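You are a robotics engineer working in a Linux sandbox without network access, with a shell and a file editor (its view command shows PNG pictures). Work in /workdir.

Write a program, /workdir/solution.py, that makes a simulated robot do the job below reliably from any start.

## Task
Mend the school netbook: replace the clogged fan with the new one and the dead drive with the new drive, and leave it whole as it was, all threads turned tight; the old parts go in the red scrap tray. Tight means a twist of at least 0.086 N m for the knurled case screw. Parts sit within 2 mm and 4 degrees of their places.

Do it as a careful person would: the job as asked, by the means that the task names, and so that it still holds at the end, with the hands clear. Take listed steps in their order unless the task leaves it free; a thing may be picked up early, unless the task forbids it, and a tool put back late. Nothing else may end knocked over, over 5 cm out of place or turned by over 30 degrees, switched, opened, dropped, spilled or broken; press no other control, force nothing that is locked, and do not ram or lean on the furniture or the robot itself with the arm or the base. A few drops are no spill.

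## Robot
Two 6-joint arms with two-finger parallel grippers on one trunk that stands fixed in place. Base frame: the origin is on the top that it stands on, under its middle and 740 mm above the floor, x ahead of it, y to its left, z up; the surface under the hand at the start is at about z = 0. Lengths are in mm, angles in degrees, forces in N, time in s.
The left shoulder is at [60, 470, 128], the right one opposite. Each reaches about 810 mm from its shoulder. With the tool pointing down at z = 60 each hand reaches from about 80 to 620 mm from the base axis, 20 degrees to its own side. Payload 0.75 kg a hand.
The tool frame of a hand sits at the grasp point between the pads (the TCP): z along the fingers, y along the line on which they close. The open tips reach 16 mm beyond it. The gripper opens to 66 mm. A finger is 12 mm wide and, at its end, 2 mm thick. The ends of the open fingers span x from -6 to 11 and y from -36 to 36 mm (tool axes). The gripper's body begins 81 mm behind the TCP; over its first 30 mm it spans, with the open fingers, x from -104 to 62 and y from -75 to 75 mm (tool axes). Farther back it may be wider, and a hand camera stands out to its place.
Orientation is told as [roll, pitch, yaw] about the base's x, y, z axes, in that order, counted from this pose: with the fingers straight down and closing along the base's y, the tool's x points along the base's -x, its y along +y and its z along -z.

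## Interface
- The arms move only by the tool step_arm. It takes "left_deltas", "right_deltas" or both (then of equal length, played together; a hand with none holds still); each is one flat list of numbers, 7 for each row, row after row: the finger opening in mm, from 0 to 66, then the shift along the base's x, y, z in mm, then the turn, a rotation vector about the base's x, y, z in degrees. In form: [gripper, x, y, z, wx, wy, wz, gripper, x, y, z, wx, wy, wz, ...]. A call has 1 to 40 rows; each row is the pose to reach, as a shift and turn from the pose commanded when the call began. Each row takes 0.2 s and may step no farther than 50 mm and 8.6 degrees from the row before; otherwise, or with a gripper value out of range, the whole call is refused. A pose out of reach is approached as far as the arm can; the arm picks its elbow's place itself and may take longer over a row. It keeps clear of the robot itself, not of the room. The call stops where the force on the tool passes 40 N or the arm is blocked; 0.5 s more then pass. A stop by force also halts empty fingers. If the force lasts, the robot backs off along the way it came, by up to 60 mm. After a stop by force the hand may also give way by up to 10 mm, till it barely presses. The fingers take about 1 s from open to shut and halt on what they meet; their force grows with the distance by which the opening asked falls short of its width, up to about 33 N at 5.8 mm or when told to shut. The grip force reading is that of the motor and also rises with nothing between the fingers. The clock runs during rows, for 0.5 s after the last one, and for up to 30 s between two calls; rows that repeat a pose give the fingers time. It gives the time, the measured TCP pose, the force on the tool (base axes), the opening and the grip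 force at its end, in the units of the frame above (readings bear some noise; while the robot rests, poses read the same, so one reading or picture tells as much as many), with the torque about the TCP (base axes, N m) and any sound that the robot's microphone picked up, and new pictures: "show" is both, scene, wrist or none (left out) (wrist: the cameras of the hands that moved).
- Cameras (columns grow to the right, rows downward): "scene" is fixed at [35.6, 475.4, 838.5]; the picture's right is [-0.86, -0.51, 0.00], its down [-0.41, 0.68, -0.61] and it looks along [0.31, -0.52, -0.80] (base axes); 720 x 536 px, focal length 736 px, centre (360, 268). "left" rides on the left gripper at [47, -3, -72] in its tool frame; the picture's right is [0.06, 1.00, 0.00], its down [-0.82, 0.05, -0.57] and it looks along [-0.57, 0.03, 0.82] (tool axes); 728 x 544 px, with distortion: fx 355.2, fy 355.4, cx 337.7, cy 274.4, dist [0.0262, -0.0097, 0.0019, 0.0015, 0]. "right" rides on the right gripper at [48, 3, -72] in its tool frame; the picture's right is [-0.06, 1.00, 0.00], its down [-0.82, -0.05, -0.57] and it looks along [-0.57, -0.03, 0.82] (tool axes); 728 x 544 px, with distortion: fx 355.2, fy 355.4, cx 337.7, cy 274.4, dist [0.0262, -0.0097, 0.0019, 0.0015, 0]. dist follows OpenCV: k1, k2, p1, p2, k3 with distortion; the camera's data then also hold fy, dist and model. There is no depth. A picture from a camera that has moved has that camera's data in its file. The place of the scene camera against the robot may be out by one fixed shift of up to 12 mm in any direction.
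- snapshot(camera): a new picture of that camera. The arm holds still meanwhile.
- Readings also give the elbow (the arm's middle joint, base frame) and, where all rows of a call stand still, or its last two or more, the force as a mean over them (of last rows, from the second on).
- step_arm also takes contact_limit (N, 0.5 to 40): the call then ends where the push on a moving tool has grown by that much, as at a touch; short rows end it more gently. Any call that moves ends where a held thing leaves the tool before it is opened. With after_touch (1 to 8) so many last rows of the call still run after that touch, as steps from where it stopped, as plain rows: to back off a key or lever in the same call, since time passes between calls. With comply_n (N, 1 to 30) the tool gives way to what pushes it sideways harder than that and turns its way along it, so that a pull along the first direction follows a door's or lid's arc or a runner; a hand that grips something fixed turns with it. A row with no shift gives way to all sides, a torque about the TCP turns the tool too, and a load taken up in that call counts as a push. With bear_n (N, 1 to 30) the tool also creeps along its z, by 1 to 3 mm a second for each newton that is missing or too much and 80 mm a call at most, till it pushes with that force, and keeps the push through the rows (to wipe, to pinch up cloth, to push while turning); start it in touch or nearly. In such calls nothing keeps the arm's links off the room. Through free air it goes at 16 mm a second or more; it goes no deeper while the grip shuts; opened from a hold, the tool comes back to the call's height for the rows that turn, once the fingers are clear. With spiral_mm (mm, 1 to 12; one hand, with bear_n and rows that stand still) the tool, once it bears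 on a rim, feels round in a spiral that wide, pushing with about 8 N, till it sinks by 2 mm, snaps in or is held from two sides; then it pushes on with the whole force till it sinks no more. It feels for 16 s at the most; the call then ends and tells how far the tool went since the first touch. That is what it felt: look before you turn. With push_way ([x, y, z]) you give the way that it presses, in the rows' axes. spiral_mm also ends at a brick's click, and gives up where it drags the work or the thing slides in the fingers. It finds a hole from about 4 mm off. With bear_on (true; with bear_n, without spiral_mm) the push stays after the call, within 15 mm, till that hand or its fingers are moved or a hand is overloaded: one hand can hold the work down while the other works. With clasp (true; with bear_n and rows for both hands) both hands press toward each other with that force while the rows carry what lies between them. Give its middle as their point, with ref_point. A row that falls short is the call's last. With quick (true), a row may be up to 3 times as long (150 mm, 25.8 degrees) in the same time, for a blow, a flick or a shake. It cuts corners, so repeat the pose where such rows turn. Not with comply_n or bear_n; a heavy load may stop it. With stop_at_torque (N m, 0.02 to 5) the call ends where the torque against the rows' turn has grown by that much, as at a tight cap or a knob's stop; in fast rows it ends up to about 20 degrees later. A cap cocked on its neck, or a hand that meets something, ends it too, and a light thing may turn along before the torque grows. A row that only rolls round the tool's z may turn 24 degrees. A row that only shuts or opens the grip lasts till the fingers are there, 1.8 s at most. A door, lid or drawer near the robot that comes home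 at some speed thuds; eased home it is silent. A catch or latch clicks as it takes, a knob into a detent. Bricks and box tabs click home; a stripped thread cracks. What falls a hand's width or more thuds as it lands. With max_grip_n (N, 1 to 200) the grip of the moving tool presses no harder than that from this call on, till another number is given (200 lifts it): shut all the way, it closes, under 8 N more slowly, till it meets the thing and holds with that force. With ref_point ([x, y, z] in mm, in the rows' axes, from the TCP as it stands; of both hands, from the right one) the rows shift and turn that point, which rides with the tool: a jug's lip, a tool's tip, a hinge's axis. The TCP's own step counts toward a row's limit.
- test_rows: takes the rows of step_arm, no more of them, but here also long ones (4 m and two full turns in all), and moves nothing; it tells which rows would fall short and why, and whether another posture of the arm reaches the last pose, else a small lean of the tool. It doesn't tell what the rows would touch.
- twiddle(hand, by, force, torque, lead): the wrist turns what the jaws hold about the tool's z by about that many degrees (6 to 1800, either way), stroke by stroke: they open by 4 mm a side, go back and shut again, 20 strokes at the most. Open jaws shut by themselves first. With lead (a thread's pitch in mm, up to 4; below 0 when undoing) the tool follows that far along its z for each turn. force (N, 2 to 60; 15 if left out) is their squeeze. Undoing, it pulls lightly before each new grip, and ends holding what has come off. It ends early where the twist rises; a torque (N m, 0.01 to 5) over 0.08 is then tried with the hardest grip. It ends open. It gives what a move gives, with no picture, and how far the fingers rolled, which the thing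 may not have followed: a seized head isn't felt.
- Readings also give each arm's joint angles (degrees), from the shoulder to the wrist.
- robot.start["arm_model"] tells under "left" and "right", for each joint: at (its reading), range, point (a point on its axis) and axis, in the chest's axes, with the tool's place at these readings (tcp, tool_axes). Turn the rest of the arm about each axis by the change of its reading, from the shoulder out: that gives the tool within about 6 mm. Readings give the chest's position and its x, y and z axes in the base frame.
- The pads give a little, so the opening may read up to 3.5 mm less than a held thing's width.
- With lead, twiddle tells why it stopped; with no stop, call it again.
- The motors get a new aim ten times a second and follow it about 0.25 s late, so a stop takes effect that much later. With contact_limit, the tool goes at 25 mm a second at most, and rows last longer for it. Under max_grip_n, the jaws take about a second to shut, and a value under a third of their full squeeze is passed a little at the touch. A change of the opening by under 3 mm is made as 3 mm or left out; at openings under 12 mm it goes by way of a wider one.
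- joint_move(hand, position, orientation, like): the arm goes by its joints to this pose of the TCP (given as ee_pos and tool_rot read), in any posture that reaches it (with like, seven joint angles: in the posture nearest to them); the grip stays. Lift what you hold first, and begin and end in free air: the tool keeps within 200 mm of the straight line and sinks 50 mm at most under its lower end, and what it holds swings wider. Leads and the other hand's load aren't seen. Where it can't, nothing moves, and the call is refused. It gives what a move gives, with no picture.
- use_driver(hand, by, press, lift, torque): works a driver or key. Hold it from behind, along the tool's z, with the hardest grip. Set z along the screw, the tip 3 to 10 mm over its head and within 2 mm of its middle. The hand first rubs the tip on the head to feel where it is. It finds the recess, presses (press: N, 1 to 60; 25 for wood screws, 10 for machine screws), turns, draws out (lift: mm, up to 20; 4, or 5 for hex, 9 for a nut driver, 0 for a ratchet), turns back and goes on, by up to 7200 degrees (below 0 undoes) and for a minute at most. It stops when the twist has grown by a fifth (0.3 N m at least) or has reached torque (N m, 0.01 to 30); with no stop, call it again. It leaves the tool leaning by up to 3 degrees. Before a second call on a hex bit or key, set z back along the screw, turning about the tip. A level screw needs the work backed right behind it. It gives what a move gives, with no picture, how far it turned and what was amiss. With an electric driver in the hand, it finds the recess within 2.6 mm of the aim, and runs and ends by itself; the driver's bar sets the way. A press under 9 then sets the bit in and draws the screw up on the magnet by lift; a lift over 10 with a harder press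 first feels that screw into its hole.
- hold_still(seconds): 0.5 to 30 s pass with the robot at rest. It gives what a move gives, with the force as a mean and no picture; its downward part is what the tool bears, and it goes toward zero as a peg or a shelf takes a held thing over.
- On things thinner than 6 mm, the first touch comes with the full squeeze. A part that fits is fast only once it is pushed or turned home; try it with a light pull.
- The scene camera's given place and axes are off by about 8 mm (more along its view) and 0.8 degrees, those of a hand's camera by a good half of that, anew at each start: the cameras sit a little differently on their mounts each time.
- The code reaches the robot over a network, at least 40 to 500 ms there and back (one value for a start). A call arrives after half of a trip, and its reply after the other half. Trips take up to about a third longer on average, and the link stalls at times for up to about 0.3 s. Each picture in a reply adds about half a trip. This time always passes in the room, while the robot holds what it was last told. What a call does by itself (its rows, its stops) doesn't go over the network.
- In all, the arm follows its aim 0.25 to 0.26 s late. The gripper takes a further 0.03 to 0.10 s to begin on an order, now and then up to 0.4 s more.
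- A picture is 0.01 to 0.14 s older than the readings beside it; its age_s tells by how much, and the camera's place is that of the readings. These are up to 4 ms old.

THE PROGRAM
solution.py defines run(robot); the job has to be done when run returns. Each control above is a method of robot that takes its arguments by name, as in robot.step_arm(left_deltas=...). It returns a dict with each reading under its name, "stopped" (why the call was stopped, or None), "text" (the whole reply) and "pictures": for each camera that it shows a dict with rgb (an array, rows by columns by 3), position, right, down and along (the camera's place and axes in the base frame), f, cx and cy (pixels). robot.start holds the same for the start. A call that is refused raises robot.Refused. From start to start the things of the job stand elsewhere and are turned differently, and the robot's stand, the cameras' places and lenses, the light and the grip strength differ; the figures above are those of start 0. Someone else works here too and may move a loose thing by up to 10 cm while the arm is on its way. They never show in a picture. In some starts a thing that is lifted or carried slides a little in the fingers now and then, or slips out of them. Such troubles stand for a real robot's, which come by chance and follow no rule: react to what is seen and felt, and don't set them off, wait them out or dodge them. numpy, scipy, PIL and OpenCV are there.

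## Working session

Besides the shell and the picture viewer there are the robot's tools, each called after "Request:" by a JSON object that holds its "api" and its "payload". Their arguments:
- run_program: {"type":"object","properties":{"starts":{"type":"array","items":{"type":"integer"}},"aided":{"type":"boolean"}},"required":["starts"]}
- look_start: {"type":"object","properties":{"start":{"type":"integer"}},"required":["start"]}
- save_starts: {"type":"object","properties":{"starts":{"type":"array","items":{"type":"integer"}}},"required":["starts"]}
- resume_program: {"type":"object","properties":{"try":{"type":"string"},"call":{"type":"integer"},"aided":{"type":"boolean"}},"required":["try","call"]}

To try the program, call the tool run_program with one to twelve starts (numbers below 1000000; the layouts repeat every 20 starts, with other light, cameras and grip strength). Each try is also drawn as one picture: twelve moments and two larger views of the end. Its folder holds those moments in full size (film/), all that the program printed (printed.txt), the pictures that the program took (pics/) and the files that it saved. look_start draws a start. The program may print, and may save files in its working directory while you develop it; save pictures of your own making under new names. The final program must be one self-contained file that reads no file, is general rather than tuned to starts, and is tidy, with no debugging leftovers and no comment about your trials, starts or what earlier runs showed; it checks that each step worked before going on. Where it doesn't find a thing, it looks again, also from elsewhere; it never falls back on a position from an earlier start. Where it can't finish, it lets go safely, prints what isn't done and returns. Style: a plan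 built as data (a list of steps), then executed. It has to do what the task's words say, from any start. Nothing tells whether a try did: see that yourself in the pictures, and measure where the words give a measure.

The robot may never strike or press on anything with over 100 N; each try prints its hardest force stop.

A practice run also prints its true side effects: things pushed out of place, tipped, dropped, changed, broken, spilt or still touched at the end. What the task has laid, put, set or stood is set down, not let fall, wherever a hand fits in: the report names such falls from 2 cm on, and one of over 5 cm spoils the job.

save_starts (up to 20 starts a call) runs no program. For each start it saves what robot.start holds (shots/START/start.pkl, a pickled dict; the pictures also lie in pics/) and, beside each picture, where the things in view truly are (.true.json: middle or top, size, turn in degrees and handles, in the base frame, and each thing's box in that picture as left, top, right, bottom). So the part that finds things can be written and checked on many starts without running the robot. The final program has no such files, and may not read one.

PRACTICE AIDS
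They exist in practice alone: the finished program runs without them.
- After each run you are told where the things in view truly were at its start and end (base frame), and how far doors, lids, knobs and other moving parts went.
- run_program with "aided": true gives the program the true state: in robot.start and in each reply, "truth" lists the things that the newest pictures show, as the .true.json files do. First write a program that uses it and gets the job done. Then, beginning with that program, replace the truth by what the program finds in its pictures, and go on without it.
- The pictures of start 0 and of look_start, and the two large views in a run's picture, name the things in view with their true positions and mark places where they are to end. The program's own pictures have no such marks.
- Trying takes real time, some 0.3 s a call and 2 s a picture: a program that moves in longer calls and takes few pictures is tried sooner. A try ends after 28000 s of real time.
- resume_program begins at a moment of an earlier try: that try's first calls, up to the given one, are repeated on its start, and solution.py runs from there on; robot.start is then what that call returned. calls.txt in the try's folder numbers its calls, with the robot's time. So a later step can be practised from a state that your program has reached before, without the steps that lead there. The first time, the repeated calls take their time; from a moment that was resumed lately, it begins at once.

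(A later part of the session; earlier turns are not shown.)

```bash
cd /workdir && cat src/20_vision.py src/50_things.py
```

```text
# ---------------------------------------------------------------- fitting outlines to pictures
# An outline is an array with a row for each sample: point, tangent, kind, slack in mm.
# Seen from above, what the kind names lies on the left of the tangent.

LIGHT, DARK, BLUE, RED, GREEN, GROOVE, STRIPE, ANY = range(8)


def line(a, b, kind, slack=0.1, step=3.0):
    a, b = np.array(a, float), np.array(b, float)
    length = np.linalg.norm(b - a)
    count = max(1, int(length / step))
    rows = np.empty((count, 8))
    rows[:, :3] = a + np.outer((np.arange(count) + 0.5) / count, b - a)
    rows[:, 3:] = [*(b - a) / length, kind, slack]
    return rows


def box(x0, x1, y0, y1, z, kind, slack=0.1, step=3.0, corner=1.0, sides="nrfl"):
    """A level rectangle with the kind inside; its sides are near, right, far and left."""
    ends = {"n": ((x0, y1 - corner), (x0, y0 + corner)), "r": ((x0 + corner, y0), (x1 - corner, y0)),
            "f": ((x1, y0 + corner), (x1, y1 - corner)), "l": ((x1 - corner, y1), (x0 + corner, y1))}
    return np.vstack([line((*ends[s][0], z), (*ends[s][1], z), kind, slack, step) for s in sides])


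def ring(x, y, z, radius, kind, slack=0.1, count=20):
    angle = np.arange(count) * 2 * np.pi / count
    c, s, one = np.cos(angle), np.sin(angle), np.ones(count)
    return np.c_[x + radius * c, y + radius * s, z * one, -s, c, 0 * one, kind * one, slack * one]


def placed(a, outline):
    return np.c_[moved(a, outline[:, :3]), outline[:, 3:6] @ a[:3, :3].T, outline[:, 6:]]


class View:
    """One picture, with its lens and a mask of what hides the work."""

    def __init__(self, picture):
        self.rgb = np.asarray(picture["rgb"])[..., :3]
        self.focal = np.array([picture["f"], picture.get("fy", picture["f"])], float)
        self.centre = np.array([picture["cx"], picture["cy"]], float) - 0.5
        self.dist = np.array(picture.get("dist", np.zeros(5)), float)
        self.told = pose(picture["position"], Rotation.from_matrix(
            np.c_[picture["right"], picture["down"], picture["along"]]).as_matrix())
        self.smooth = cv2.GaussianBlur(self.rgb.astype(np.float32), (0, 0), 0.6)
        self.hidden = np.zeros(self.rgb.shape[:2], np.uint8)

    def project(self, points):
        xy = points[..., :2] / np.maximum(points[..., 2:], 1.0)
        xy = np.clip(xy, -1.8, 1.8)
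        x, y = xy[..., 0], xy[..., 1]
        k1, k2, p1, p2, k3 = self.dist
        r2 = x * x + y * y
        radial = 1 + r2 * (k1 + r2 * (k2 + r2 * k3))
        bent = np.stack([x * radial + 2 * p1 * x * y + p2 * (r2 + 2 * x * x),
                         y * radial + p1 * (r2 + 2 * y * y) + 2 * p2 * x * y], -1)
        return bent * self.focal + self.centre

    def rays(self, pixels):
        matrix = np.array([[self.focal[0], 0, self.centre[0]], [0, self.focal[1], self.centre[1]], [0, 0, 1]])
        xy = cv2.undistortPoints(np.asarray(pixels, float).reshape(-1, 1, 2), matrix, self.dist)[:, 0]
        return np.c_[xy, np.ones(len(xy))]

    def sample(self, pixels, image=None):
        pixels = pixels.astype(np.float32)
        return cv2.remap(self.smooth if image is None else image, pixels[..., 0], pixels[..., 1],
                         cv2.INTER_LINEAR, borderMode=cv2.BORDER_REPLICATE)

    def clear(self, pixels):
        rows, cols = self.hidden.shape
        u, v = np.rint(pixels[..., 0]).astype(int), np.rint(pixels[..., 1]).astype(int)
        inside = (u > 1) & (u < cols - 2) & (v > 1) & (v < rows - 2)
        return inside & (self.hidden[np.clip(v, 0, rows - 1), np.clip(u, 0, cols - 1)] == 0)

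    def plan(self, camera, xs, ys, z):
        """The level plane at height z, resampled on a grid; and where it is seen."""
        grid = np.stack(np.meshgrid(xs, ys, [z], indexing="ij"), -1)[:, :, 0]
        local = moved(inv(camera), grid)
        pixels = self.project(local)
        return self.sample(pixels), self.clear(pixels) & (local[..., 2] > 10)


def across(view, outline, at):
    """Where the samples show, their left-hand normals, and how these pixels move with a twist."""
    points = outline[:, :3]
    local = moved(at, points)
    pixels = view.project(local)
    slope = np.stack([(view.project(local + 0.05 * axis) - pixels) / 0.05 for axis in at[:3, :3].T], -1)
    tangent = np.einsum("nij,nj->ni", slope, outline[:, 3:6])
    tangent /= np.linalg.norm(tangent, axis=1, keepdims=True) + 1e-9
    normal = np.c_[tangent[:, 1], -tangent[:, 0]]
    shift = np.einsum("ni,nij->nj", normal, slope)
    usable = (local[:, 2] > 15) & (np.abs(local[:, :2]).max(1) < 1.3 * local[:, 2]) & view.clear(pixels)
    return pixels, normal, np.c_[shift, np.cross(points, shift) * np.pi / 180], usable


def responses(view, kinds, pixels, normal, reach):
    """How much each spot along each normal looks like the sample's kind of edge, and its weight in linear light."""
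    pad = 5
    offsets = np.arange(-reach - pad, reach + pad + 1)
    spots = pixels[:, None] + offsets[None, :, None] * normal[:, None]
    along = np.c_[normal[:, 1], -normal[:, 0]][:, None]
    rgb = sum(view.sample(spots + k * along) for k in (-2, -1, 0, 1, 2)) / 5
    grey = rgb.mean(-1)
    level = gaussian_filter1d(grey, 2.5, axis=1) + 25
    red, green, blue = rgb.transpose(2, 0, 1)
    channel = np.select([kinds[:, None] == k for k in (DARK, BLUE, RED, GREEN)],
                        [-grey, blue - red, 0.7 * (red - green), 1.5 * (green - red)], grey)
    result = gaussian_filter1d(channel, 0.8, axis=1, order=1) / level
    bend = gaussian_filter1d(grey, 1.1, axis=1, order=2) / level
    slope = gaussian_filter1d(grey, 1.1, axis=1, order=1) / level
    result[kinds == GROOVE] = (2 * bend - 0.7 * np.abs(slope))[kinds == GROOVE]
    result[kinds == STRIPE] = (-4 * bend - 1.4 * np.abs(slope))[kinds == STRIPE]
    result[kinds == ANY] = np.abs(result[kinds == ANY])
    clear = maximum_filter1d((~view.clear(spots)).astype(np.uint8), 5, axis=1) == 0
    level *= (gaussian_filter1d(grey, 0.8, axis=1) / 100 + 0.1) ** np.where(kinds <= DARK, 0.55, 0)[:, None]
    return np.where(clear, result, 0)[:, pad:-pad], clear[:, pad:-pad], level[:, pad:-pad]


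def search(view, outline, at, cov, rng):
    """The twist, within the given spread, that lays the outline on the most edges."""
    pixels, normal, jacobian, usable = across(view, outline, at)
    usable = np.flatnonzero(usable)
    if len(usable) < 6:
        return np.zeros(6)
    usable = usable[np.linspace(0, len(usable) - 1, min(len(usable), 260)).astype(int)]
    root = np.linalg.cholesky(cov + 1e-9 * np.eye(6))
    moves = jacobian[usable] @ root
    width = np.median(np.linalg.norm(moves, axis=1))
    reach = int(np.clip(3.5 * width + 4, 6, 110))
    strength, clear, _ = responses(view, outline[usable, 6], pixels[usable], normal[usable], reach)
    peaks = np.where(strength >= maximum_filter1d(strength, 3, axis=1), np.clip(strength / 0.06, 0, 1), 0)
    offsets = np.arange(-reach, reach + 1)
    distance2 = (offsets[:, None] - offsets[None]) ** 2.0
    index = np.arange(len(usable))
    guesses, blur = rng.standard_normal((2500, 6)) * 1.1, max(width / 3, 1.2)
    guesses[0] = 0
    scale = np.linalg.inv(np.eye(6) + moves.T @ moves / len(usable) / blur ** 2)
    while True:
        field = (peaks[:, None, :] * np.exp(-distance2 / (2 * blur ** 2)).astype(np.float32)).max(-1)
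        field = np.where(clear, field, 0.3)
        landed = np.clip(np.rint(guesses @ moves.T).astype(int) + reach, 0, 2 * reach)
        score = field[index, landed].mean(1) - 0.004 * (guesses ** 2).sum(1)
        best = guesses[np.argsort(-score)[:40]]
        if blur <= 1.2:
            return root @ best[0]
        blur = max(blur * 0.7, 1.19)
        scale = np.linalg.inv(4 * np.eye(6) + 6 * moves.T @ moves / len(usable) / blur ** 2)
        guesses = np.vstack([best, np.repeat(best, 40, 0)
                             + rng.standard_normal((1600, 6)) @ np.linalg.cholesky(scale).T])


def matches(view, outline, at, reach):
    """Offsets of the nearest fitting edges, their Jacobians and deviations; and how many could show."""
    pixels, normal, jacobian, usable = across(view, outline, at)
    index = np.flatnonzero(usable)
    if not len(index):
        return index, np.zeros(0), np.zeros((0, 6)), np.zeros(0), 0
    strength, clear, level = responses(view, outline[index, 6], pixels[index], normal[index], reach + 1)
    before, here, after = strength[:, :-2], strength[:, 1:-1], strength[:, 2:]
    offsets = np.arange(-reach, reach + 1)
    peak = (here >= before) & (here > after) & (here > 0.018) & clear[:, :-2] & clear[:, 2:]
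    best = np.argmax(peak * np.sqrt(np.abs(here)) * np.exp(-0.5 * (offsets / (0.6 * reach)) ** 2), axis=1)
    rows = np.arange(len(index))
    a, b, c = (np.log(np.maximum(strength * level, 0.05))[rows, best + k] for k in range(3))
    found = peak[rows, best]
    offset = offsets[best] + np.clip(0.5 * (a - c) / np.minimum(a - 2 * b + c, -1e-9), -1.2, 1.2)
    per_mm = np.linalg.norm(jacobian[index, :3], axis=1)
    deviation = np.sqrt(0.25 ** 2 + (0.012 / np.maximum(here[rows, best], 0.01)) ** 2 + (outline[index, 7] * per_mm) ** 2)
    return index[found], offset[found], jacobian[index[found]], deviation[found], int(clear[:, reach + 1].sum())


class Fit:
    """An outline laid on a picture: its pose in the camera's frame, and how well it is known."""

    def __init__(self, view, outline, guess, cov, coarse=True):
        rng = np.random.default_rng(0)
        self.at = guess
        if coarse:
            for share in (1.0, 0.09):
                self.at = self.at @ from_twist(search(view, outline, self.at, cov * share, rng))
        prior = np.linalg.inv(cov + 1e-9 * np.eye(6))
        for reach in (6, 4, 3, 3):
            index, offset, jacobian, deviation, self.shown = matches(view, outline, self.at, reach)
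            step, away = np.zeros(6), to_twist(inv(guess) @ self.at)
            for soften in (reach / 2, reach / 3, 1, 1):
                misfit = (offset - jacobian @ step) / deviation
                weight = 1 / (1 + (misfit / (1.5 * soften)) ** 2) ** 2 / deviation ** 2 / 5
                self.information = jacobian.T @ (weight[:, None] * jacobian)
                step = np.linalg.solve(self.information + prior, jacobian.T @ (weight * offset) - prior @ away)
            self.at = self.at @ from_twist(step)
        self.agreeing = index[np.abs(offset - jacobian @ step) < 2.5 * deviation]
        self.share = len(self.agreeing) / max(self.shown, 1)
        self.cov = np.linalg.inv(self.information + prior)


def candidates(view, camera, outline, centre, radius, yaws, count=4, cell=1.5):
    """The level poses around a centre at which the outline meets the most edges, best first."""
    outline = outline[~np.isin(outline[:, 6], (GROOVE, STRIPE))]
    outline = outline[np.linspace(0, len(outline) - 1, min(len(outline), 140)).astype(int)]
    border = int(np.linalg.norm(outline[:, :2], axis=1).max() / cell) + 2
    half = int(radius / cell)
    steps = np.arange(-half - border, half + border + 1) * cell
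    rgb, seen = view.plan(camera, centre[0] + steps, centre[1] + steps, centre[2] + np.median(outline[:, 2]))
    seen = cv2.erode(seen.astype(np.uint8), np.ones((5, 5), np.uint8))
    red, green, blue = cv2.GaussianBlur(rgb, (0, 0), 1.2).transpose(2, 0, 1)
    grey = (red + green + blue) / 3
    slopes = {}
    for kind, channel in ((LIGHT, grey), (DARK, -grey), (ANY, grey), (BLUE, blue - red), (RED, red - green)):
        slope = np.array(np.gradient(channel)) / (grey + 25)
        slopes[kind] = slope * seen / (np.hypot(*slope) + 0.03)
    size, found = 2 * half + 1, []
    for yaw in yaws:
        score = np.zeros((size, size), np.float32)
        for x, y, _, tx, ty, _, kind, _ in placed(flat(0, 0, 0, yaw), outline):
            i, j = border + round(x / cell), border + round(y / cell)
            along_x, along_y = slopes[int(kind)][:, i:i + size, j:j + size]
            response = tx * along_y - ty * along_x
            score += np.abs(response) if kind == ANY else response
        for _ in range(2):
            i, j = np.unravel_index(np.argmax(score), score.shape)
            found.append((score[i, j], centre[0] + (i - half) * cell, centre[1] + (j - half) * cell, yaw))
            score[max(i - 8, 0):i + 9, max(j - 8, 0):j + 9] = -np.inf
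    best = []
    for _, x, y, yaw in sorted(found, reverse=True):
        if len(best) < count and all(np.hypot(x - a, y - b) > 10 or abs(wrap(yaw - c)) > 20 for a, b, c in best):
            best.append((x, y, yaw))
    return [flat(x, y, centre[2], yaw) for x, y, yaw in best]


# ---------------------------------------------------------------- the things of the job
# The bench frame has its origin on the table under the netbook's cleats, x away from the robot.
# A part's own frame lies in the middle of its underside. Bodies are boxes: x0, x1, y0, y1, z0, z1.

BOARD_TOP, FITTINGS_TOP = 12.0, 22.0
BOARD = np.vstack([box(-154.3, 144, -379, 379, BOARD_TOP, BLUE, 0.6, 12),
                   box(-146.9, 136.8, -371.9, 371.9, BOARD_TOP, STRIPE, 0.1, 10, 10),
                   line((-108.9, 42, 21.9), (-108.9, -42, 21.9), LIGHT, 0.3, 5),
                   *[ring(-89.9, y, 22.15, radius, kind, 0.1, 16)
                     for y in (190.1, 245.1) for radius, kind in ((8.55, LIGHT), (3.97, DARK))]])
NETBOOK = np.vstack([box(-99, 99, -131.8, 131.8, 47.6, LIGHT, 1.0, 10, 15),
                     box(46.05, 90, -95, 95, 49.6, DARK, 0.2, 4, 2),
                     box(79, 88, -60, 80, 31.7, DARK, 0.2, 5, sides="n"),
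                     box(-87.9, 40.95, -117.9, 117.9, 47.85, GROOVE, 0.25, 4, 3),
                     box(-75, 25, -88, 88, 47, DARK, 0.1, 3.5, 2),
                     *[ring(-68, y, 47, 2, DARK, 0.1, 10) for y in (-103, 103)]])
NETBOOK_BODIES = [(-97, 97, -130, 130, 12, 31), (-97, -76, -130, 130, 12, 46), (26, 45, -130, 130, 12, 46),
                  (91, 97, -130, 130, 12, 47), (-97, 97, 96, 130, 12, 46), (-97, 97, -130, -96, 12, 46)]
COVER = np.vstack([*[line((-39, y, 2.9), (-20, y, 2.9), GROOVE, 0.2, 6) for y in range(24, 73, 4)],
                   *[line((-41.5, y + 1, 2.9), (-41.5, y - 1, 2.9), DARK, 0.5) for y in range(24, 73, 4)],
                   *[line((-17, y - 1, 2.9), (-17, y + 1, 2.9), DARK, 0.1) for y in range(24, 73, 4)],
                   box(-7.6, 7.6, -54.6, 54.6, 13.7, ANY, 0.4, 4, 4.5)])
COVER_SEAM = box(-64.5, 64.75, -118.05, 118.05, 3, GROOVE, 0.2, 4, 3)
COVER_EDGE = box(-64, 64, -117.5, 117.5, 3, ANY, 0.2, 3, 3)
COVER_ENDS = box(-64, 64, -117.5, 117.5, 3, ANY, 0.2, 3, 3, "rl")
BATTERY = box(-20, 20, -85, 85, 30.5, DARK, 0.1, 3)
BATTERY_EDGE = box(-26.6, 26.6, -93.9, 93.9, 29.5, LIGHT, 0.6, 8, 6)
SCREW = np.vstack([ring(0, 0, 18.3, 7.35, LIGHT, 0.15), ring(0, 0, 17.3, 8.85, DARK, 0.25),
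                   ring(0, 0, 8.5, 8.75, DARK, 0.25)])
SCREW_SIDES = np.vstack([line((0, 8.8, 8.5), (0, 8.8, 17.3), DARK, 0.25, 1.7),
                         line((0, -8.8, 17.3), (0, -8.8, 8.5), DARK, 0.25, 1.7),
                         line((0, 1.9, 0), (0, 1.9, 7.5), ANY, 0.25, 1.8), line((0, -1.9, 7.5), (0, -1.9, 0), ANY, 0.25, 1.8)])
HEAD = np.array([0, 0, 13.0])
SCREW_BODIES = [(-a, a, -b, b, 8.6, 17.2) for a, b in ((8.3, 2.2), (7.4, 4.3), (6.1, 6.1), (4.3, 7.4), (2.2, 8.3))]
FAN = np.vstack([ring(0, -5, 9.85, 15.8, DARK, 0.1, 28), ring(0, -5, 9.85, 7, LIGHT, 0.3, 14),
                 box(-25.05, 25.05, -26, 18, 9.85, LIGHT, 0.12, 3, 4, "nrf")])
FAN_FINS = np.vstack([line((22, 18.1, 9.85), (-22, 18.1, 9.85), LIGHT, 0.2),
                      line((-22, 18.1, 9.85), (22, 18.1, 9.85), RED, 0.5)])
DRIVE = np.vstack([box(-26.7, 26.7, -35.6, 35.6, 7.9, LIGHT, 0.25, 3.5, 3),
                   box(-17, 17, -41.5, -37.4, 6.9, RED, 0.3)])
DEAD_LABEL = np.vstack([box(10, 23, -30, 30, 7.9, DARK, 0.1, 3.5),
                        box(-23, 10, -30, 30, 7.9, LIGHT, 0.1, 3.5, 1, "nrl")])
NEW_LABEL = box(10.3, 23.1, -30.2, 29.8, 8, BLUE, 0.2, 3)
TRAY = box(-55.4, 55.4, -80.5, 80.5, 21, RED, 1.5, 6, 10)
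TRAY_BODIES = [(-54, -52, -78, 78, 0, 19), (52, 54, -78, 78, 0, 19), (-53, 53, -79, -77, 0, 19), (-53, 53, 77, 79, 0, 19)]
GRIPPER_BODIES = [(-25, 25, -45, 45, -81, 5), (-104, 62, -75, 75, -250, -81)]


Site = namedtuple("Site", "base place depth play push pull")
Site.__doc__ = """A place for a part, in the frame of a base thing: how deep the part sinks into it and how far off
it may lie there (mm), and how hard it is pushed in and pulled out at the most (N)."""
SITES = {
    "battery bay": Site("netbook", flat(62.5, 0, 32), 18, 1.8, 20, 35),
    "cover recess": Site("netbook", flat(-23.5, 0, 47), 3, 1.8, 8, 8),
    "fan pocket": Site("netbook", flat(-25, 50, 36), 6, 1.8, 7, 10),
    "drive pocket": Site("netbook", flat(-25, -34.85, 36), 6, 1.8, 7, 10),
    "left hole": Site("netbook", flat(-68, 103, 46.8), 3.2, 2, 4, 10),
    "right hole": Site("netbook", flat(-68, -103, 46.8), 3.2, 2, 4, 10),
    "near holder": Site("board", flat(-89.9, 190.1, 14.8), 7.3, 2.5, 4, 8),
    "far holder": Site("board", flat(-89.9, 245.1, 14.8), 7.3, 2.5, 4, 8),
    "fan pedestal": Site("board", flat(65, -200, 20), 0, 10, 3, 10),
    "drive pedestal": Site("board", flat(65, -301.7, 20), 0, 10, 3, 10),
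    "tray's left half": Site("tray", flat(0, 42, 4), 0, 10, 3, 10),
    "tray's right half": Site("tray", flat(0, -30, 4), 0, 10, 3, 10),
    "board's free corner": Site("board", flat(-68, -265, BOARD_TOP), 0, 10, 3, 10),
    "middle of the table": Site("table", flat(-205, 535, 0), 0, 10, 3, 10),
    "table": Site("table", flat(-228, 300, 0, 20), 0, 10, 3, 15),
}
THREAD, PITCH = 4.8, 0.8


class Thing:
    """Something on the bench: how it looks, what it hides, and where it is thought to be.

    Its place is given in the frame of its holder, which is a hand, another thing or, if None, the bench.
    """

    def __init__(self, name, outline, bodies, place, loose=None, seated=None, held=None):
        self.name, self.bodies, self.place, self.holder = name, bodies, place, None
        self.astray = False
        self.looks = [outline if extra is None else np.vstack([outline, extra]) for extra in (loose, seated, held)]

    @property
    def at(self):
        return self.place if self.holder is None else self.holder.at @ self.place

    @property
    def outline(self):
        loose, seated, held = self.looks
        return loose if self.holder is None else seated if self.holder.name == "netbook" else held

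    def seen_from(self, eye):
        """The outline for an eye at this point of the thing's own frame."""
        return self.outline

    def put(self, at, holder):
        self.place = at if holder is None else inv(holder.at) @ at
        self.holder = holder


class Part(Thing):
    """A thing that the hands move. It is gripped across its x at some height, with some room for the open fingers."""

    def __init__(self, name, outline, bodies, site, width, room, grip_height, **looks):
        super().__init__(name, outline, bodies, SITES[site].place, **looks)
        self.site, self.width, self.grip_height = SITES[site], width, grip_height
        self.opening = min(OPEN, width + room)

    @property
    def top(self):
        return moved(self.at, self.outline[:, :3])[:, 2].max()


class Screw(Part):
    """A knurled screw, with the holder in which it waits. Its outline changes with the side that it shows."""

    def __init__(self, name, site, stand):
        super().__init__(name, SCREW, SCREW_BODIES, site, 17, 13, 10.8)
        self.stand = SITES[stand]
        self.place = shifted(self.place, z=-THREAD)

    def seen_from(self, eye):
        x, y, z = eye - HEAD
        aside = np.hypot(x, y)
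        cap, top, bottom = SCREW.reshape(3, -1, 8).copy()
        near = cap[:, :2] @ (x, y) > 0
        cap[near, 2] -= 0.8 * aside / np.hypot(aside, z)
        if z < 0:
            rims = np.vstack([top[near], bottom[~near]]) * (1, 1, 1, -1, -1, -1, 1, 1)
        else:
            far = top[~near] if z > 0.6 * aside else top[:0]
            cap[~near, 6] = LIGHT if z > 0.6 * aside else ANY
            rims = np.vstack([cap, far, bottom[near]])
        sides = SCREW_SIDES[(SCREW_SIDES[:, 2] > 8.5) | ((8.5 - SCREW_SIDES[:, 2]) * aside > 8.8 * z)]
        return np.vstack([rims, placed(flat(0, 0, 0, np.degrees(np.arctan2(y, x))), sides[:len(sides) * (aside > 0.4 * abs(z))])])


def tipped(middle, yaw, angle):
    """The pose of a screw whose head's middle is here, turned by yaw and then tipped about its x."""
    return pose(middle, turn((0, 0, yaw)) @ turn((angle, 0, 0))) @ pose(-HEAD)


LIES = [tipped((0, 0, 5.3), 0, 180), *[tipped((0, 0, height), yaw, angle)
                                       for angle, height in ((90, 8.8), (50, 9.8)) for yaw in range(0, 360, 20)]]


def things():
    fan = dict(bodies=[(-25, 25, -26, 25, 0, 6)], width=50, room=8, grip_height=1.8)
    drive = dict(bodies=[(-26, 26, -35, 35, 0, 6.5)], width=54, room=8, grip_height=1.8)
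    found = {thing.name: thing for thing in [
        Thing("table", np.zeros((0, 8)), [], np.eye(4)),
        Thing("board", BOARD, [(-154, 144, -379, 379, 0, BOARD_TOP - 0.5)], np.eye(4)),
        Thing("netbook", NETBOOK, NETBOOK_BODIES, np.eye(4)),
        Thing("tray", TRAY, TRAY_BODIES, flat(45, 260, BOARD_TOP)),
        Part("cover", COVER, [(-65.5, 65.5, -119, 119, -0.5, 2.6), (-7, 7, -54, 54, 0, 13)], "cover recess",
             16, 20, 4.8, loose=COVER_EDGE, seated=COVER_SEAM, held=COVER_ENDS),
        Part("battery", BATTERY, [(-28, 29, -96, 96, 17, 28.5), (-15, 26, -93, 93, 0, 18)], "battery bay",
             54, 12, 20, loose=BATTERY_EDGE, held=BATTERY_EDGE),
        Screw("left screw", "left hole", "far holder"),
        Screw("right screw", "right hole", "near holder"),
        Part("clogged fan", FAN, site="fan pocket", **fan),
        Part("dead drive", np.vstack([DRIVE, DEAD_LABEL]), site="drive pocket", **drive),
        Part("new fan", np.vstack([FAN, FAN_FINS]), site="fan pedestal", **fan),
        Part("new drive", np.vstack([DRIVE, NEW_LABEL]), site="drive pedestal", **drive)]}
    for part in found.values():
        if isinstance(part, Part) and part.site.base == "netbook":
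            part.holder = found["netbook"]
    return found
```

```bash
cd /workdir && cat src/40_arm.py
```

```text
# ---------------------------------------------------------------- the arms

JOINTS = [0, 1, 3, 4, 5, 6]
STIFFNESS = np.array([0.75, 4.6, 3.96, 0.18, 0.65, 0.18])
SCATTER = np.array([0.07, 0.08, 0.08, 0.08, 0.08, 0.15])
FINGERTIPS = (3.5, 0.0, TIP)
OPEN = 66.0


class Trouble(Exception):
    """A step did not work out."""


def difference(a, b):
    """Shift and turn that take pose b to pose a."""
    return np.r_[a[:3, 3] - b[:3, 3], turn_vector(a[:3, :3] @ b[:3, :3].T)]


def shifted(a, x=0.0, y=0.0, z=0.0):
    return pose((x, y, z)) @ a


class Arm:
    """The joint chain as it is told, and its true form as the hand's pictures reveal it.

    The true form has a small twist at the base and at each link, and one more at the tool that
    holds only near the last picture. A Kalman filter keeps these twists.
    """

    def __init__(self, model, chest):
        frames = [chest @ pose(model["point"][0])]
        for j in JOINTS:
            z = np.array(model["axis"][j]) / np.linalg.norm(model["axis"][j])
            x = np.cross(z, np.eye(3)[np.argmin(np.abs(z))])
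            x /= np.linalg.norm(x)
            frames.append(chest @ pose(model["point"][j], np.c_[x, np.cross(z, x), z]))
        tool = chest @ pose(model["tcp"], Rotation.from_matrix(np.array(model["tool_axes"]).T).as_matrix())
        self.links = [frames[0]] + [inv(a) @ b for a, b in zip(frames, frames[1:] + [tool])]
        self.zero = np.array(model["at"])[JOINTS]
        self.limits = np.array(model["range"])[JOINTS]
        self.base = np.eye(4)
        self.twists = np.zeros((8, 6))
        sigma = np.tile([0.35, 0.35, 0.35, 0.07, 0.07, 0.07], (8, 1))
        sigma[0] = [16, 16, 3, 0.5, 0.5, 1.5]
        sigma[1:7, 5] = [0.4, 0.4, 0.4, 3, 3, 3]
        self.local = sigma[7] ** 2
        self.cov = np.diag(sigma.ravel() ** 2)
        self.bends = [np.eye(4)] * 8
        self.spin = np.sign(frames[-1][:3, 2] @ tool[:3, 2])

    @property
    def shoulder(self):
        return self.chain(self.zero, True)[0][:3, 3]

    def chain(self, angles, true):
        """The frames of the base, the six joints and the tool."""
        frames, at = [], self.base if true else np.eye(4)
        for k, link in enumerate(self.links):
            at = at @ link
            if 1 <= k <= 6:
                angle = np.radians(angles[k - 1] - self.zero[k - 1])
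                c, s = np.cos(angle), np.sin(angle)
                at = at @ np.array([[c, -s, 0, 0], [s, c, 0, 0], [0, 0, 1, 0], [0, 0, 0, 1]])
            if true:
                at = at @ self.bends[k]
            frames.append(at)
        return frames

    def tool(self, angles, true=True):
        return self.chain(angles, true)[-1]

    def solve(self, goal, angles, true=True):
        """Joint angles near the given ones for this pose, or None."""
        angles = np.array(angles, float)
        for _ in range(40):
            frames = np.array(self.chain(angles, true))
            error = difference(goal, frames[-1])
            if np.abs(error).max() < 0.005:
                return angles
            axes, levers = frames[1:7, :3, 2], frames[-1, :3, 3] - frames[1:7, :3, 3]
            jacobian = np.vstack([np.cross(axes, levers).T * np.pi / 180, axes.T])
            step = np.linalg.lstsq(jacobian, error, rcond=1e-4)[0]
            angles += step * min(1, 20 / np.abs(step).max())
        return None

    def posture(self, goal):
        """The joint angles with the elbow up and the wrist unflipped that give this pose, or None."""
        way = [p[:2, 3] - (self.base @ self.links[0])[:2, 3] for p in (self.tool(self.zero), goal)]
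        swing = wrap(np.degrees(np.arctan2(way[1][1], way[1][0]) - np.arctan2(way[0][1], way[0][0])))
        guess = np.array([self.zero[0] + swing * self.spin, 15, 90, 0, 75, 0])
        relative = self.tool(guess)[:3, :3].T @ goal[:3, :3]
        guess[5] = self.spin * np.degrees(np.arctan2(relative[1, 0] - relative[0, 1], relative[0, 0] + relative[1, 1]))
        angles = self.solve(goal, guess)
        if angles is not None:
            angles[5] = wrap(angles[5])
        return angles

    def effect(self, angles, point):
        """Shift of a point of the tool, and turn of the tool, for a degree of each joint."""
        frames = np.array(self.chain(angles, True))
        axes, levers = frames[1:7, :3, 2], moved(frames[-1], point) - frames[1:7, :3, 3]
        return np.vstack([np.cross(axes, levers).T * np.pi / 180, axes.T])

    def reach(self, angles):
        return np.linalg.norm(self.tool(angles, False)[:2, 3] - self.links[0][:2, 3])

    def stiction(self, angles):
        """How far each command has to lead its joint before the joint follows."""
        return np.array([0.28, 0.0016 * max(self.reach(angles), 300), 0.48, 0.12, 0.1, 0.35])

    def order(self, angles):
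        """The pose to ask for so that the arm, sagging under its own weight, aims at these angles."""
        return self.tool(angles - np.array([0, 0.0022 * self.reach(angles), 0.55, 0, 0, 0]), False)

    def sensitivity(self, angles):
        frames = self.chain(angles, True)
        return np.hstack([adjoint(inv(frames[-1]) @ frame) for frame in frames])

    def doubt(self, angles):
        """Covariance of the tool's pose, in the tool's frame."""
        jacobian = self.sensitivity(angles)
        return jacobian @ self.cov @ jacobian.T

    def learn(self, angles, seen, information):
        """Takes in a sighting of the tool's pose, whose information matrix is in the tool's frame."""
        before = self.twists.ravel().copy()
        for _ in range(3):
            jacobian = self.sensitivity(angles)
            miss = to_twist(inv(self.tool(angles)) @ seen) + jacobian @ (self.twists.ravel() - before)
            gain = self.cov @ jacobian.T @ np.linalg.solve(
                np.eye(6) + information @ jacobian @ self.cov @ jacobian.T, information)
            self.twists = (before + gain @ miss).reshape(8, 6)
            self.bends = [from_twist(twist) for twist in self.twists]
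        self.cov = self.cov - gain @ jacobian @ self.cov
        self.cov = (self.cov + self.cov.T) / 2

    def fade(self, keep):
        self.twists[7] *= keep
        self.bends[7] = from_twist(self.twists[7])
        self.cov[42:] *= keep
        self.cov[:, 42:] *= keep
        self.cov[42:, 42:] += np.diag(self.local) * (1 - keep ** 2)


class Hand:
    """Moves one hand through true poses in the bench frame, making up for the joints' stiction.

    The lead is how far each joint's command lies ahead of the joint.
    """

    def __init__(self, robot, name):
        self.robot, self.name = robot, name
        self.side = 1 if name == "left" else -1
        start = robot.start
        self.arm = Arm(start["arm_model"][name], pose(start["chest position"], np.array(start["chest axes"]).T))
        self.angles = self.arm.zero
        self.lead = np.zeros(6)
        self.grip = OPEN
        self.load = None
        self.read(start)
        view = View(start["pictures"][name])
        self.mount = inv(self.arm.tool(self.angles, False)) @ view.told
        fingers = Fit(view, finger_outline(self.width), inv(self.mount), spread(4, 0.5, self.mount))
        if fingers.share > 0.5:
            self.mount = inv(fingers.at)

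    @property
    def at(self):
        return self.arm.tool(self.angles)

    @property
    def wrist(self):
        """How far the last joint has rolled the tool, clockwise."""
        return self.angles[5] * self.arm.spin

    def read(self, reply):
        name = self.name
        self.reply = reply
        told = pose(reply[name + "_ee_pos"],
                    Rotation.from_euler("xyz", reply[name + "_tool_rot"], degrees=True).as_matrix() @ DOWN)
        coarse = np.array(reply[name + "_joint angles"])[JOINTS]
        fine = self.arm.solve(told, coarse, False)
        angles = coarse if fine is None else fine
        self.arm.fade(0.9 * np.exp(-np.abs(angles - self.angles).max() / 10))
        self.angles = angles
        self.width = reply[name + "_width"]

    def step(self, rows, **options):
        """One call of the robot. Tells why it was stopped, if it was."""
        try:
            self.read(self.robot.step_arm(**{self.name + "_deltas": np.ravel(rows).round(4).tolist()}, **options))
        except self.robot.Refused as refusal:
            raise Trouble(f"a move of the {self.name} hand was refused: {refusal}") from refusal
        stopped = self.reply["stopped"]
        if stopped:
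            self.lead = np.zeros(6)
        if self.load and (self.width < self.load.width - 5 or "left the tool" in (stopped or "")):
            part, self.load = self.load, None
            part.put(part.at, None)
            part.astray = True
            raise Trouble(f"the {part.name} slipped out of the {self.name} hand")
        return stopped

    def play(self, commands, loaded=False, **options):
        """One call through these commanded joint angles."""
        origin = self.arm.order(self.angles + self.lead)
        stopped = self.step([[self.grip, *difference(self.arm.order(command), origin)] for command in commands], **options)
        if not stopped:
            self.lead = commands[-1] - self.angles
        if not loaded:
            self.lead = self.free_lead()
        return stopped

    def free_lead(self):
        stiction = self.arm.stiction(self.angles)
        return np.clip(self.lead, -stiction, stiction)

    def easing(self, command):
        """Commands in short steps from the present one to this one, which is then held."""
        begin = self.angles + self.lead
        way = difference(self.arm.tool(command, False), self.arm.tool(begin, False))
        count = int(max(np.linalg.norm(way[:3]) / 12, np.linalg.norm(way[3:]) / 4)) + 1
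        return [begin + (command - begin) * min(k / count, 1) for k in range(1, count + 2)]

    def path(self, at, angles, goal, pace):
        """Poses on the straight line to the goal, rolling the way that the wrist has room for."""
        relative = at[:3, :3].T @ goal[:3, :3]
        roll = np.degrees(np.arctan2(relative[1, 0] - relative[0, 1], relative[0, 0] + relative[1, 1]))
        end = self.arm.posture(goal)
        if end is not None:
            roll += 360 * np.round((end[5] - angles[5]) * self.arm.spin / 360 - roll / 360)
        lean = turn_vector(relative @ turn((0, 0, -roll)))
        shift = goal[:3, 3] - at[:3, 3]
        count = int(np.ceil(max(np.linalg.norm(shift) / pace, np.hypot(np.linalg.norm(lean), roll) / 6.5) - 0.01))
        return [pose(at[:3, 3] + share * shift, at[:3, :3] @ turn(share * lean) @ turn((0, 0, share * roll)))
                for share in np.linspace(0, 1, max(count, 1) + 1)[1:]]

    def move(self, *goals, pace=30.0, rest=1, **options):
        """Straight lines through these poses; pace is in mm a row."""
        commands, at, angles, lead = [], self.at, self.angles, self.free_lead()
        for goal in goals:
            for at in self.path(at, angles, goal, pace):
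                station = self.arm.solve(at, angles)
                if station is None:
                    raise Trouble(f"the {self.name} hand can't reach {goal[:3, 3].round()}")
                step = station - angles
                lead = lead + (np.sign(step) * self.arm.stiction(station) - lead) * np.clip(np.abs(step) / 0.1, 0, 1) ** 2
                angles = station
                commands.append(station + lead)
        if np.abs(self.lead - self.free_lead()).max() > 0.3:
            commands[:1] = self.easing(commands[0])[:-1]
        commands += commands[-1:] * rest
        while len(commands) > 40:
            if self.play(commands[:24], loaded=True):
                return self.reply["stopped"]
            commands = commands[24:]
        return self.play(commands, **options)

    def fingers(self, opening):
        self.grip = float(opening)
        self.step([[self.grip, 0, 0, 0, 0, 0, 0]] * 2)

    def relax(self):
        """Takes the leads back, so that the hand neither presses nor creeps."""
        self.play(self.easing(self.angles))

    def miss(self, goal, point=FINGERTIPS):
        """The shift of a point of the tool, and the turn, that would take the tool to the goal."""
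        at = self.at
        return np.r_[moved(goal, point) - moved(at, point), difference(goal, at)[3:]]

    def nudge(self, goal, point, tolerance):
        """One small step, made with those joints that bring the most gain for their scatter."""
        effect = self.arm.effect(self.angles, point) / tolerance[:, None]
        wanted = self.miss(goal, point) / tolerance
        lead, stiction = self.free_lead(), self.arm.stiction(self.angles)
        choices = []
        for used in itertools.product((0, 1), repeat=6):
            step = np.linalg.lstsq(effect * used, wanted, rcond=1e-6)[0] * used
            scatter = (SCATTER ** 2 + (0.1 * (np.sign(step) * stiction - lead)) ** 2) * used
            choices.append((((effect @ step - wanted) ** 2).sum() + 0.7 * (effect ** 2 @ scatter).sum(), step))
        step = min(choices[1:], key=lambda choice: choice[0])[1]
        return self.play(self.easing(self.angles + step + np.where(step != 0, np.sign(step) * stiction, 0.7 * lead)))

    def settle(self, goal, point=FINGERTIPS, aside=0.7, height=1.2, lean=1.0, twist=0.8, tries=14):
        """Corrects until a point of the tool is where it would be at the goal."""
        tolerance = np.array([aside, aside, height, lean, lean, twist])
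        for count in range(tries + 1):
            miss = self.miss(goal, point) / tolerance
            worst = max(np.hypot(*miss[:2]), abs(miss[2]), np.hypot(*miss[3:5]), abs(miss[5]))
            if worst < 1 + 0.1 * max(0, count - tries / 2):
                return True
            far = np.abs(self.miss(goal, point)[:3]).max() > 6
            if count == tries or (self.move(goal, pace=10) if far else self.nudge(goal, point, tolerance)):
                return False

    def exert(self, force):
        """Pushes with this force on what the fingertips touch; it stays so until the hand is moved."""
        lead = self.arm.effect(self.angles, FINGERTIPS)[:3].T @ force * 0.18 / np.pi / STIFFNESS
        lead += self.arm.stiction(self.angles) * np.clip(lead / 0.1, -1, 1)
        return self.play(self.easing(self.angles + lead), loaded=True)

    def push(self, goal):
        """The force that the leads give on the straight way to the goal, beyond what the joints' friction takes."""
        way = self.miss(goal)[:3]
        step = np.linalg.solve(self.arm.effect(self.angles, FINGERTIPS), np.r_[way / np.linalg.norm(way), 0, 0, 0])
        return STIFFNESS * (self.lead - np.sign(step) * self.arm.stiction(self.angles)) @ np.radians(step) * 1000

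    def drag(self, goal, way, most, step=3.0, point=FINGERTIPS):
        """Works up (way 1) or down (-1) to a goal, asking a little more each time, until it stalls against the most."""
        beyond, before = shifted(goal, z=100 * way), None
        for _ in range(60):
            miss = self.miss(goal, point)
            left = way * miss[2]
            if left < 0.5:
                return True
            if before is not None and before - left < 1 and self.push(beyond) > most:
                break
            miss -= np.clip(miss, -0.25, 0.25)
            miss[2] = way * min(left, step)
            effect = self.arm.effect(self.angles, point)
            lead = self.lead
            if before is None:
                lead = np.clip(np.linalg.solve(effect, [0, 0, way, 0, 0, 0]) / 0.02, -1, 1) * self.arm.stiction(self.angles)
            before = left
            if self.play(self.easing(self.angles + np.linalg.solve(effect, miss) + lead), loaded=True):
                break
        return False

    def roll(self, by, advance=0.0, pace=22.0, regrip=None, **options):
        """Turns the tool clockwise about its own z while it advances along it; pace is in degrees a row.

        With regrip, the fingers are shut for the turn, then open that wide and turn back.
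        """
        count = int(abs(by) / pace) + 1
        shares = np.arange(count + 1) / count
        axis = self.arm.order(self.angles + self.lead)[:3, 2]
        rows = [[0 if regrip else self.grip, *axis * advance * share, *axis * by * share] for share in [*shares, 1]]
        if regrip:
            rows += [[regrip, *axis * advance, *axis * by * share] for share in [*shares[::-1], 0]]
        return self.step(rows, **options)
```

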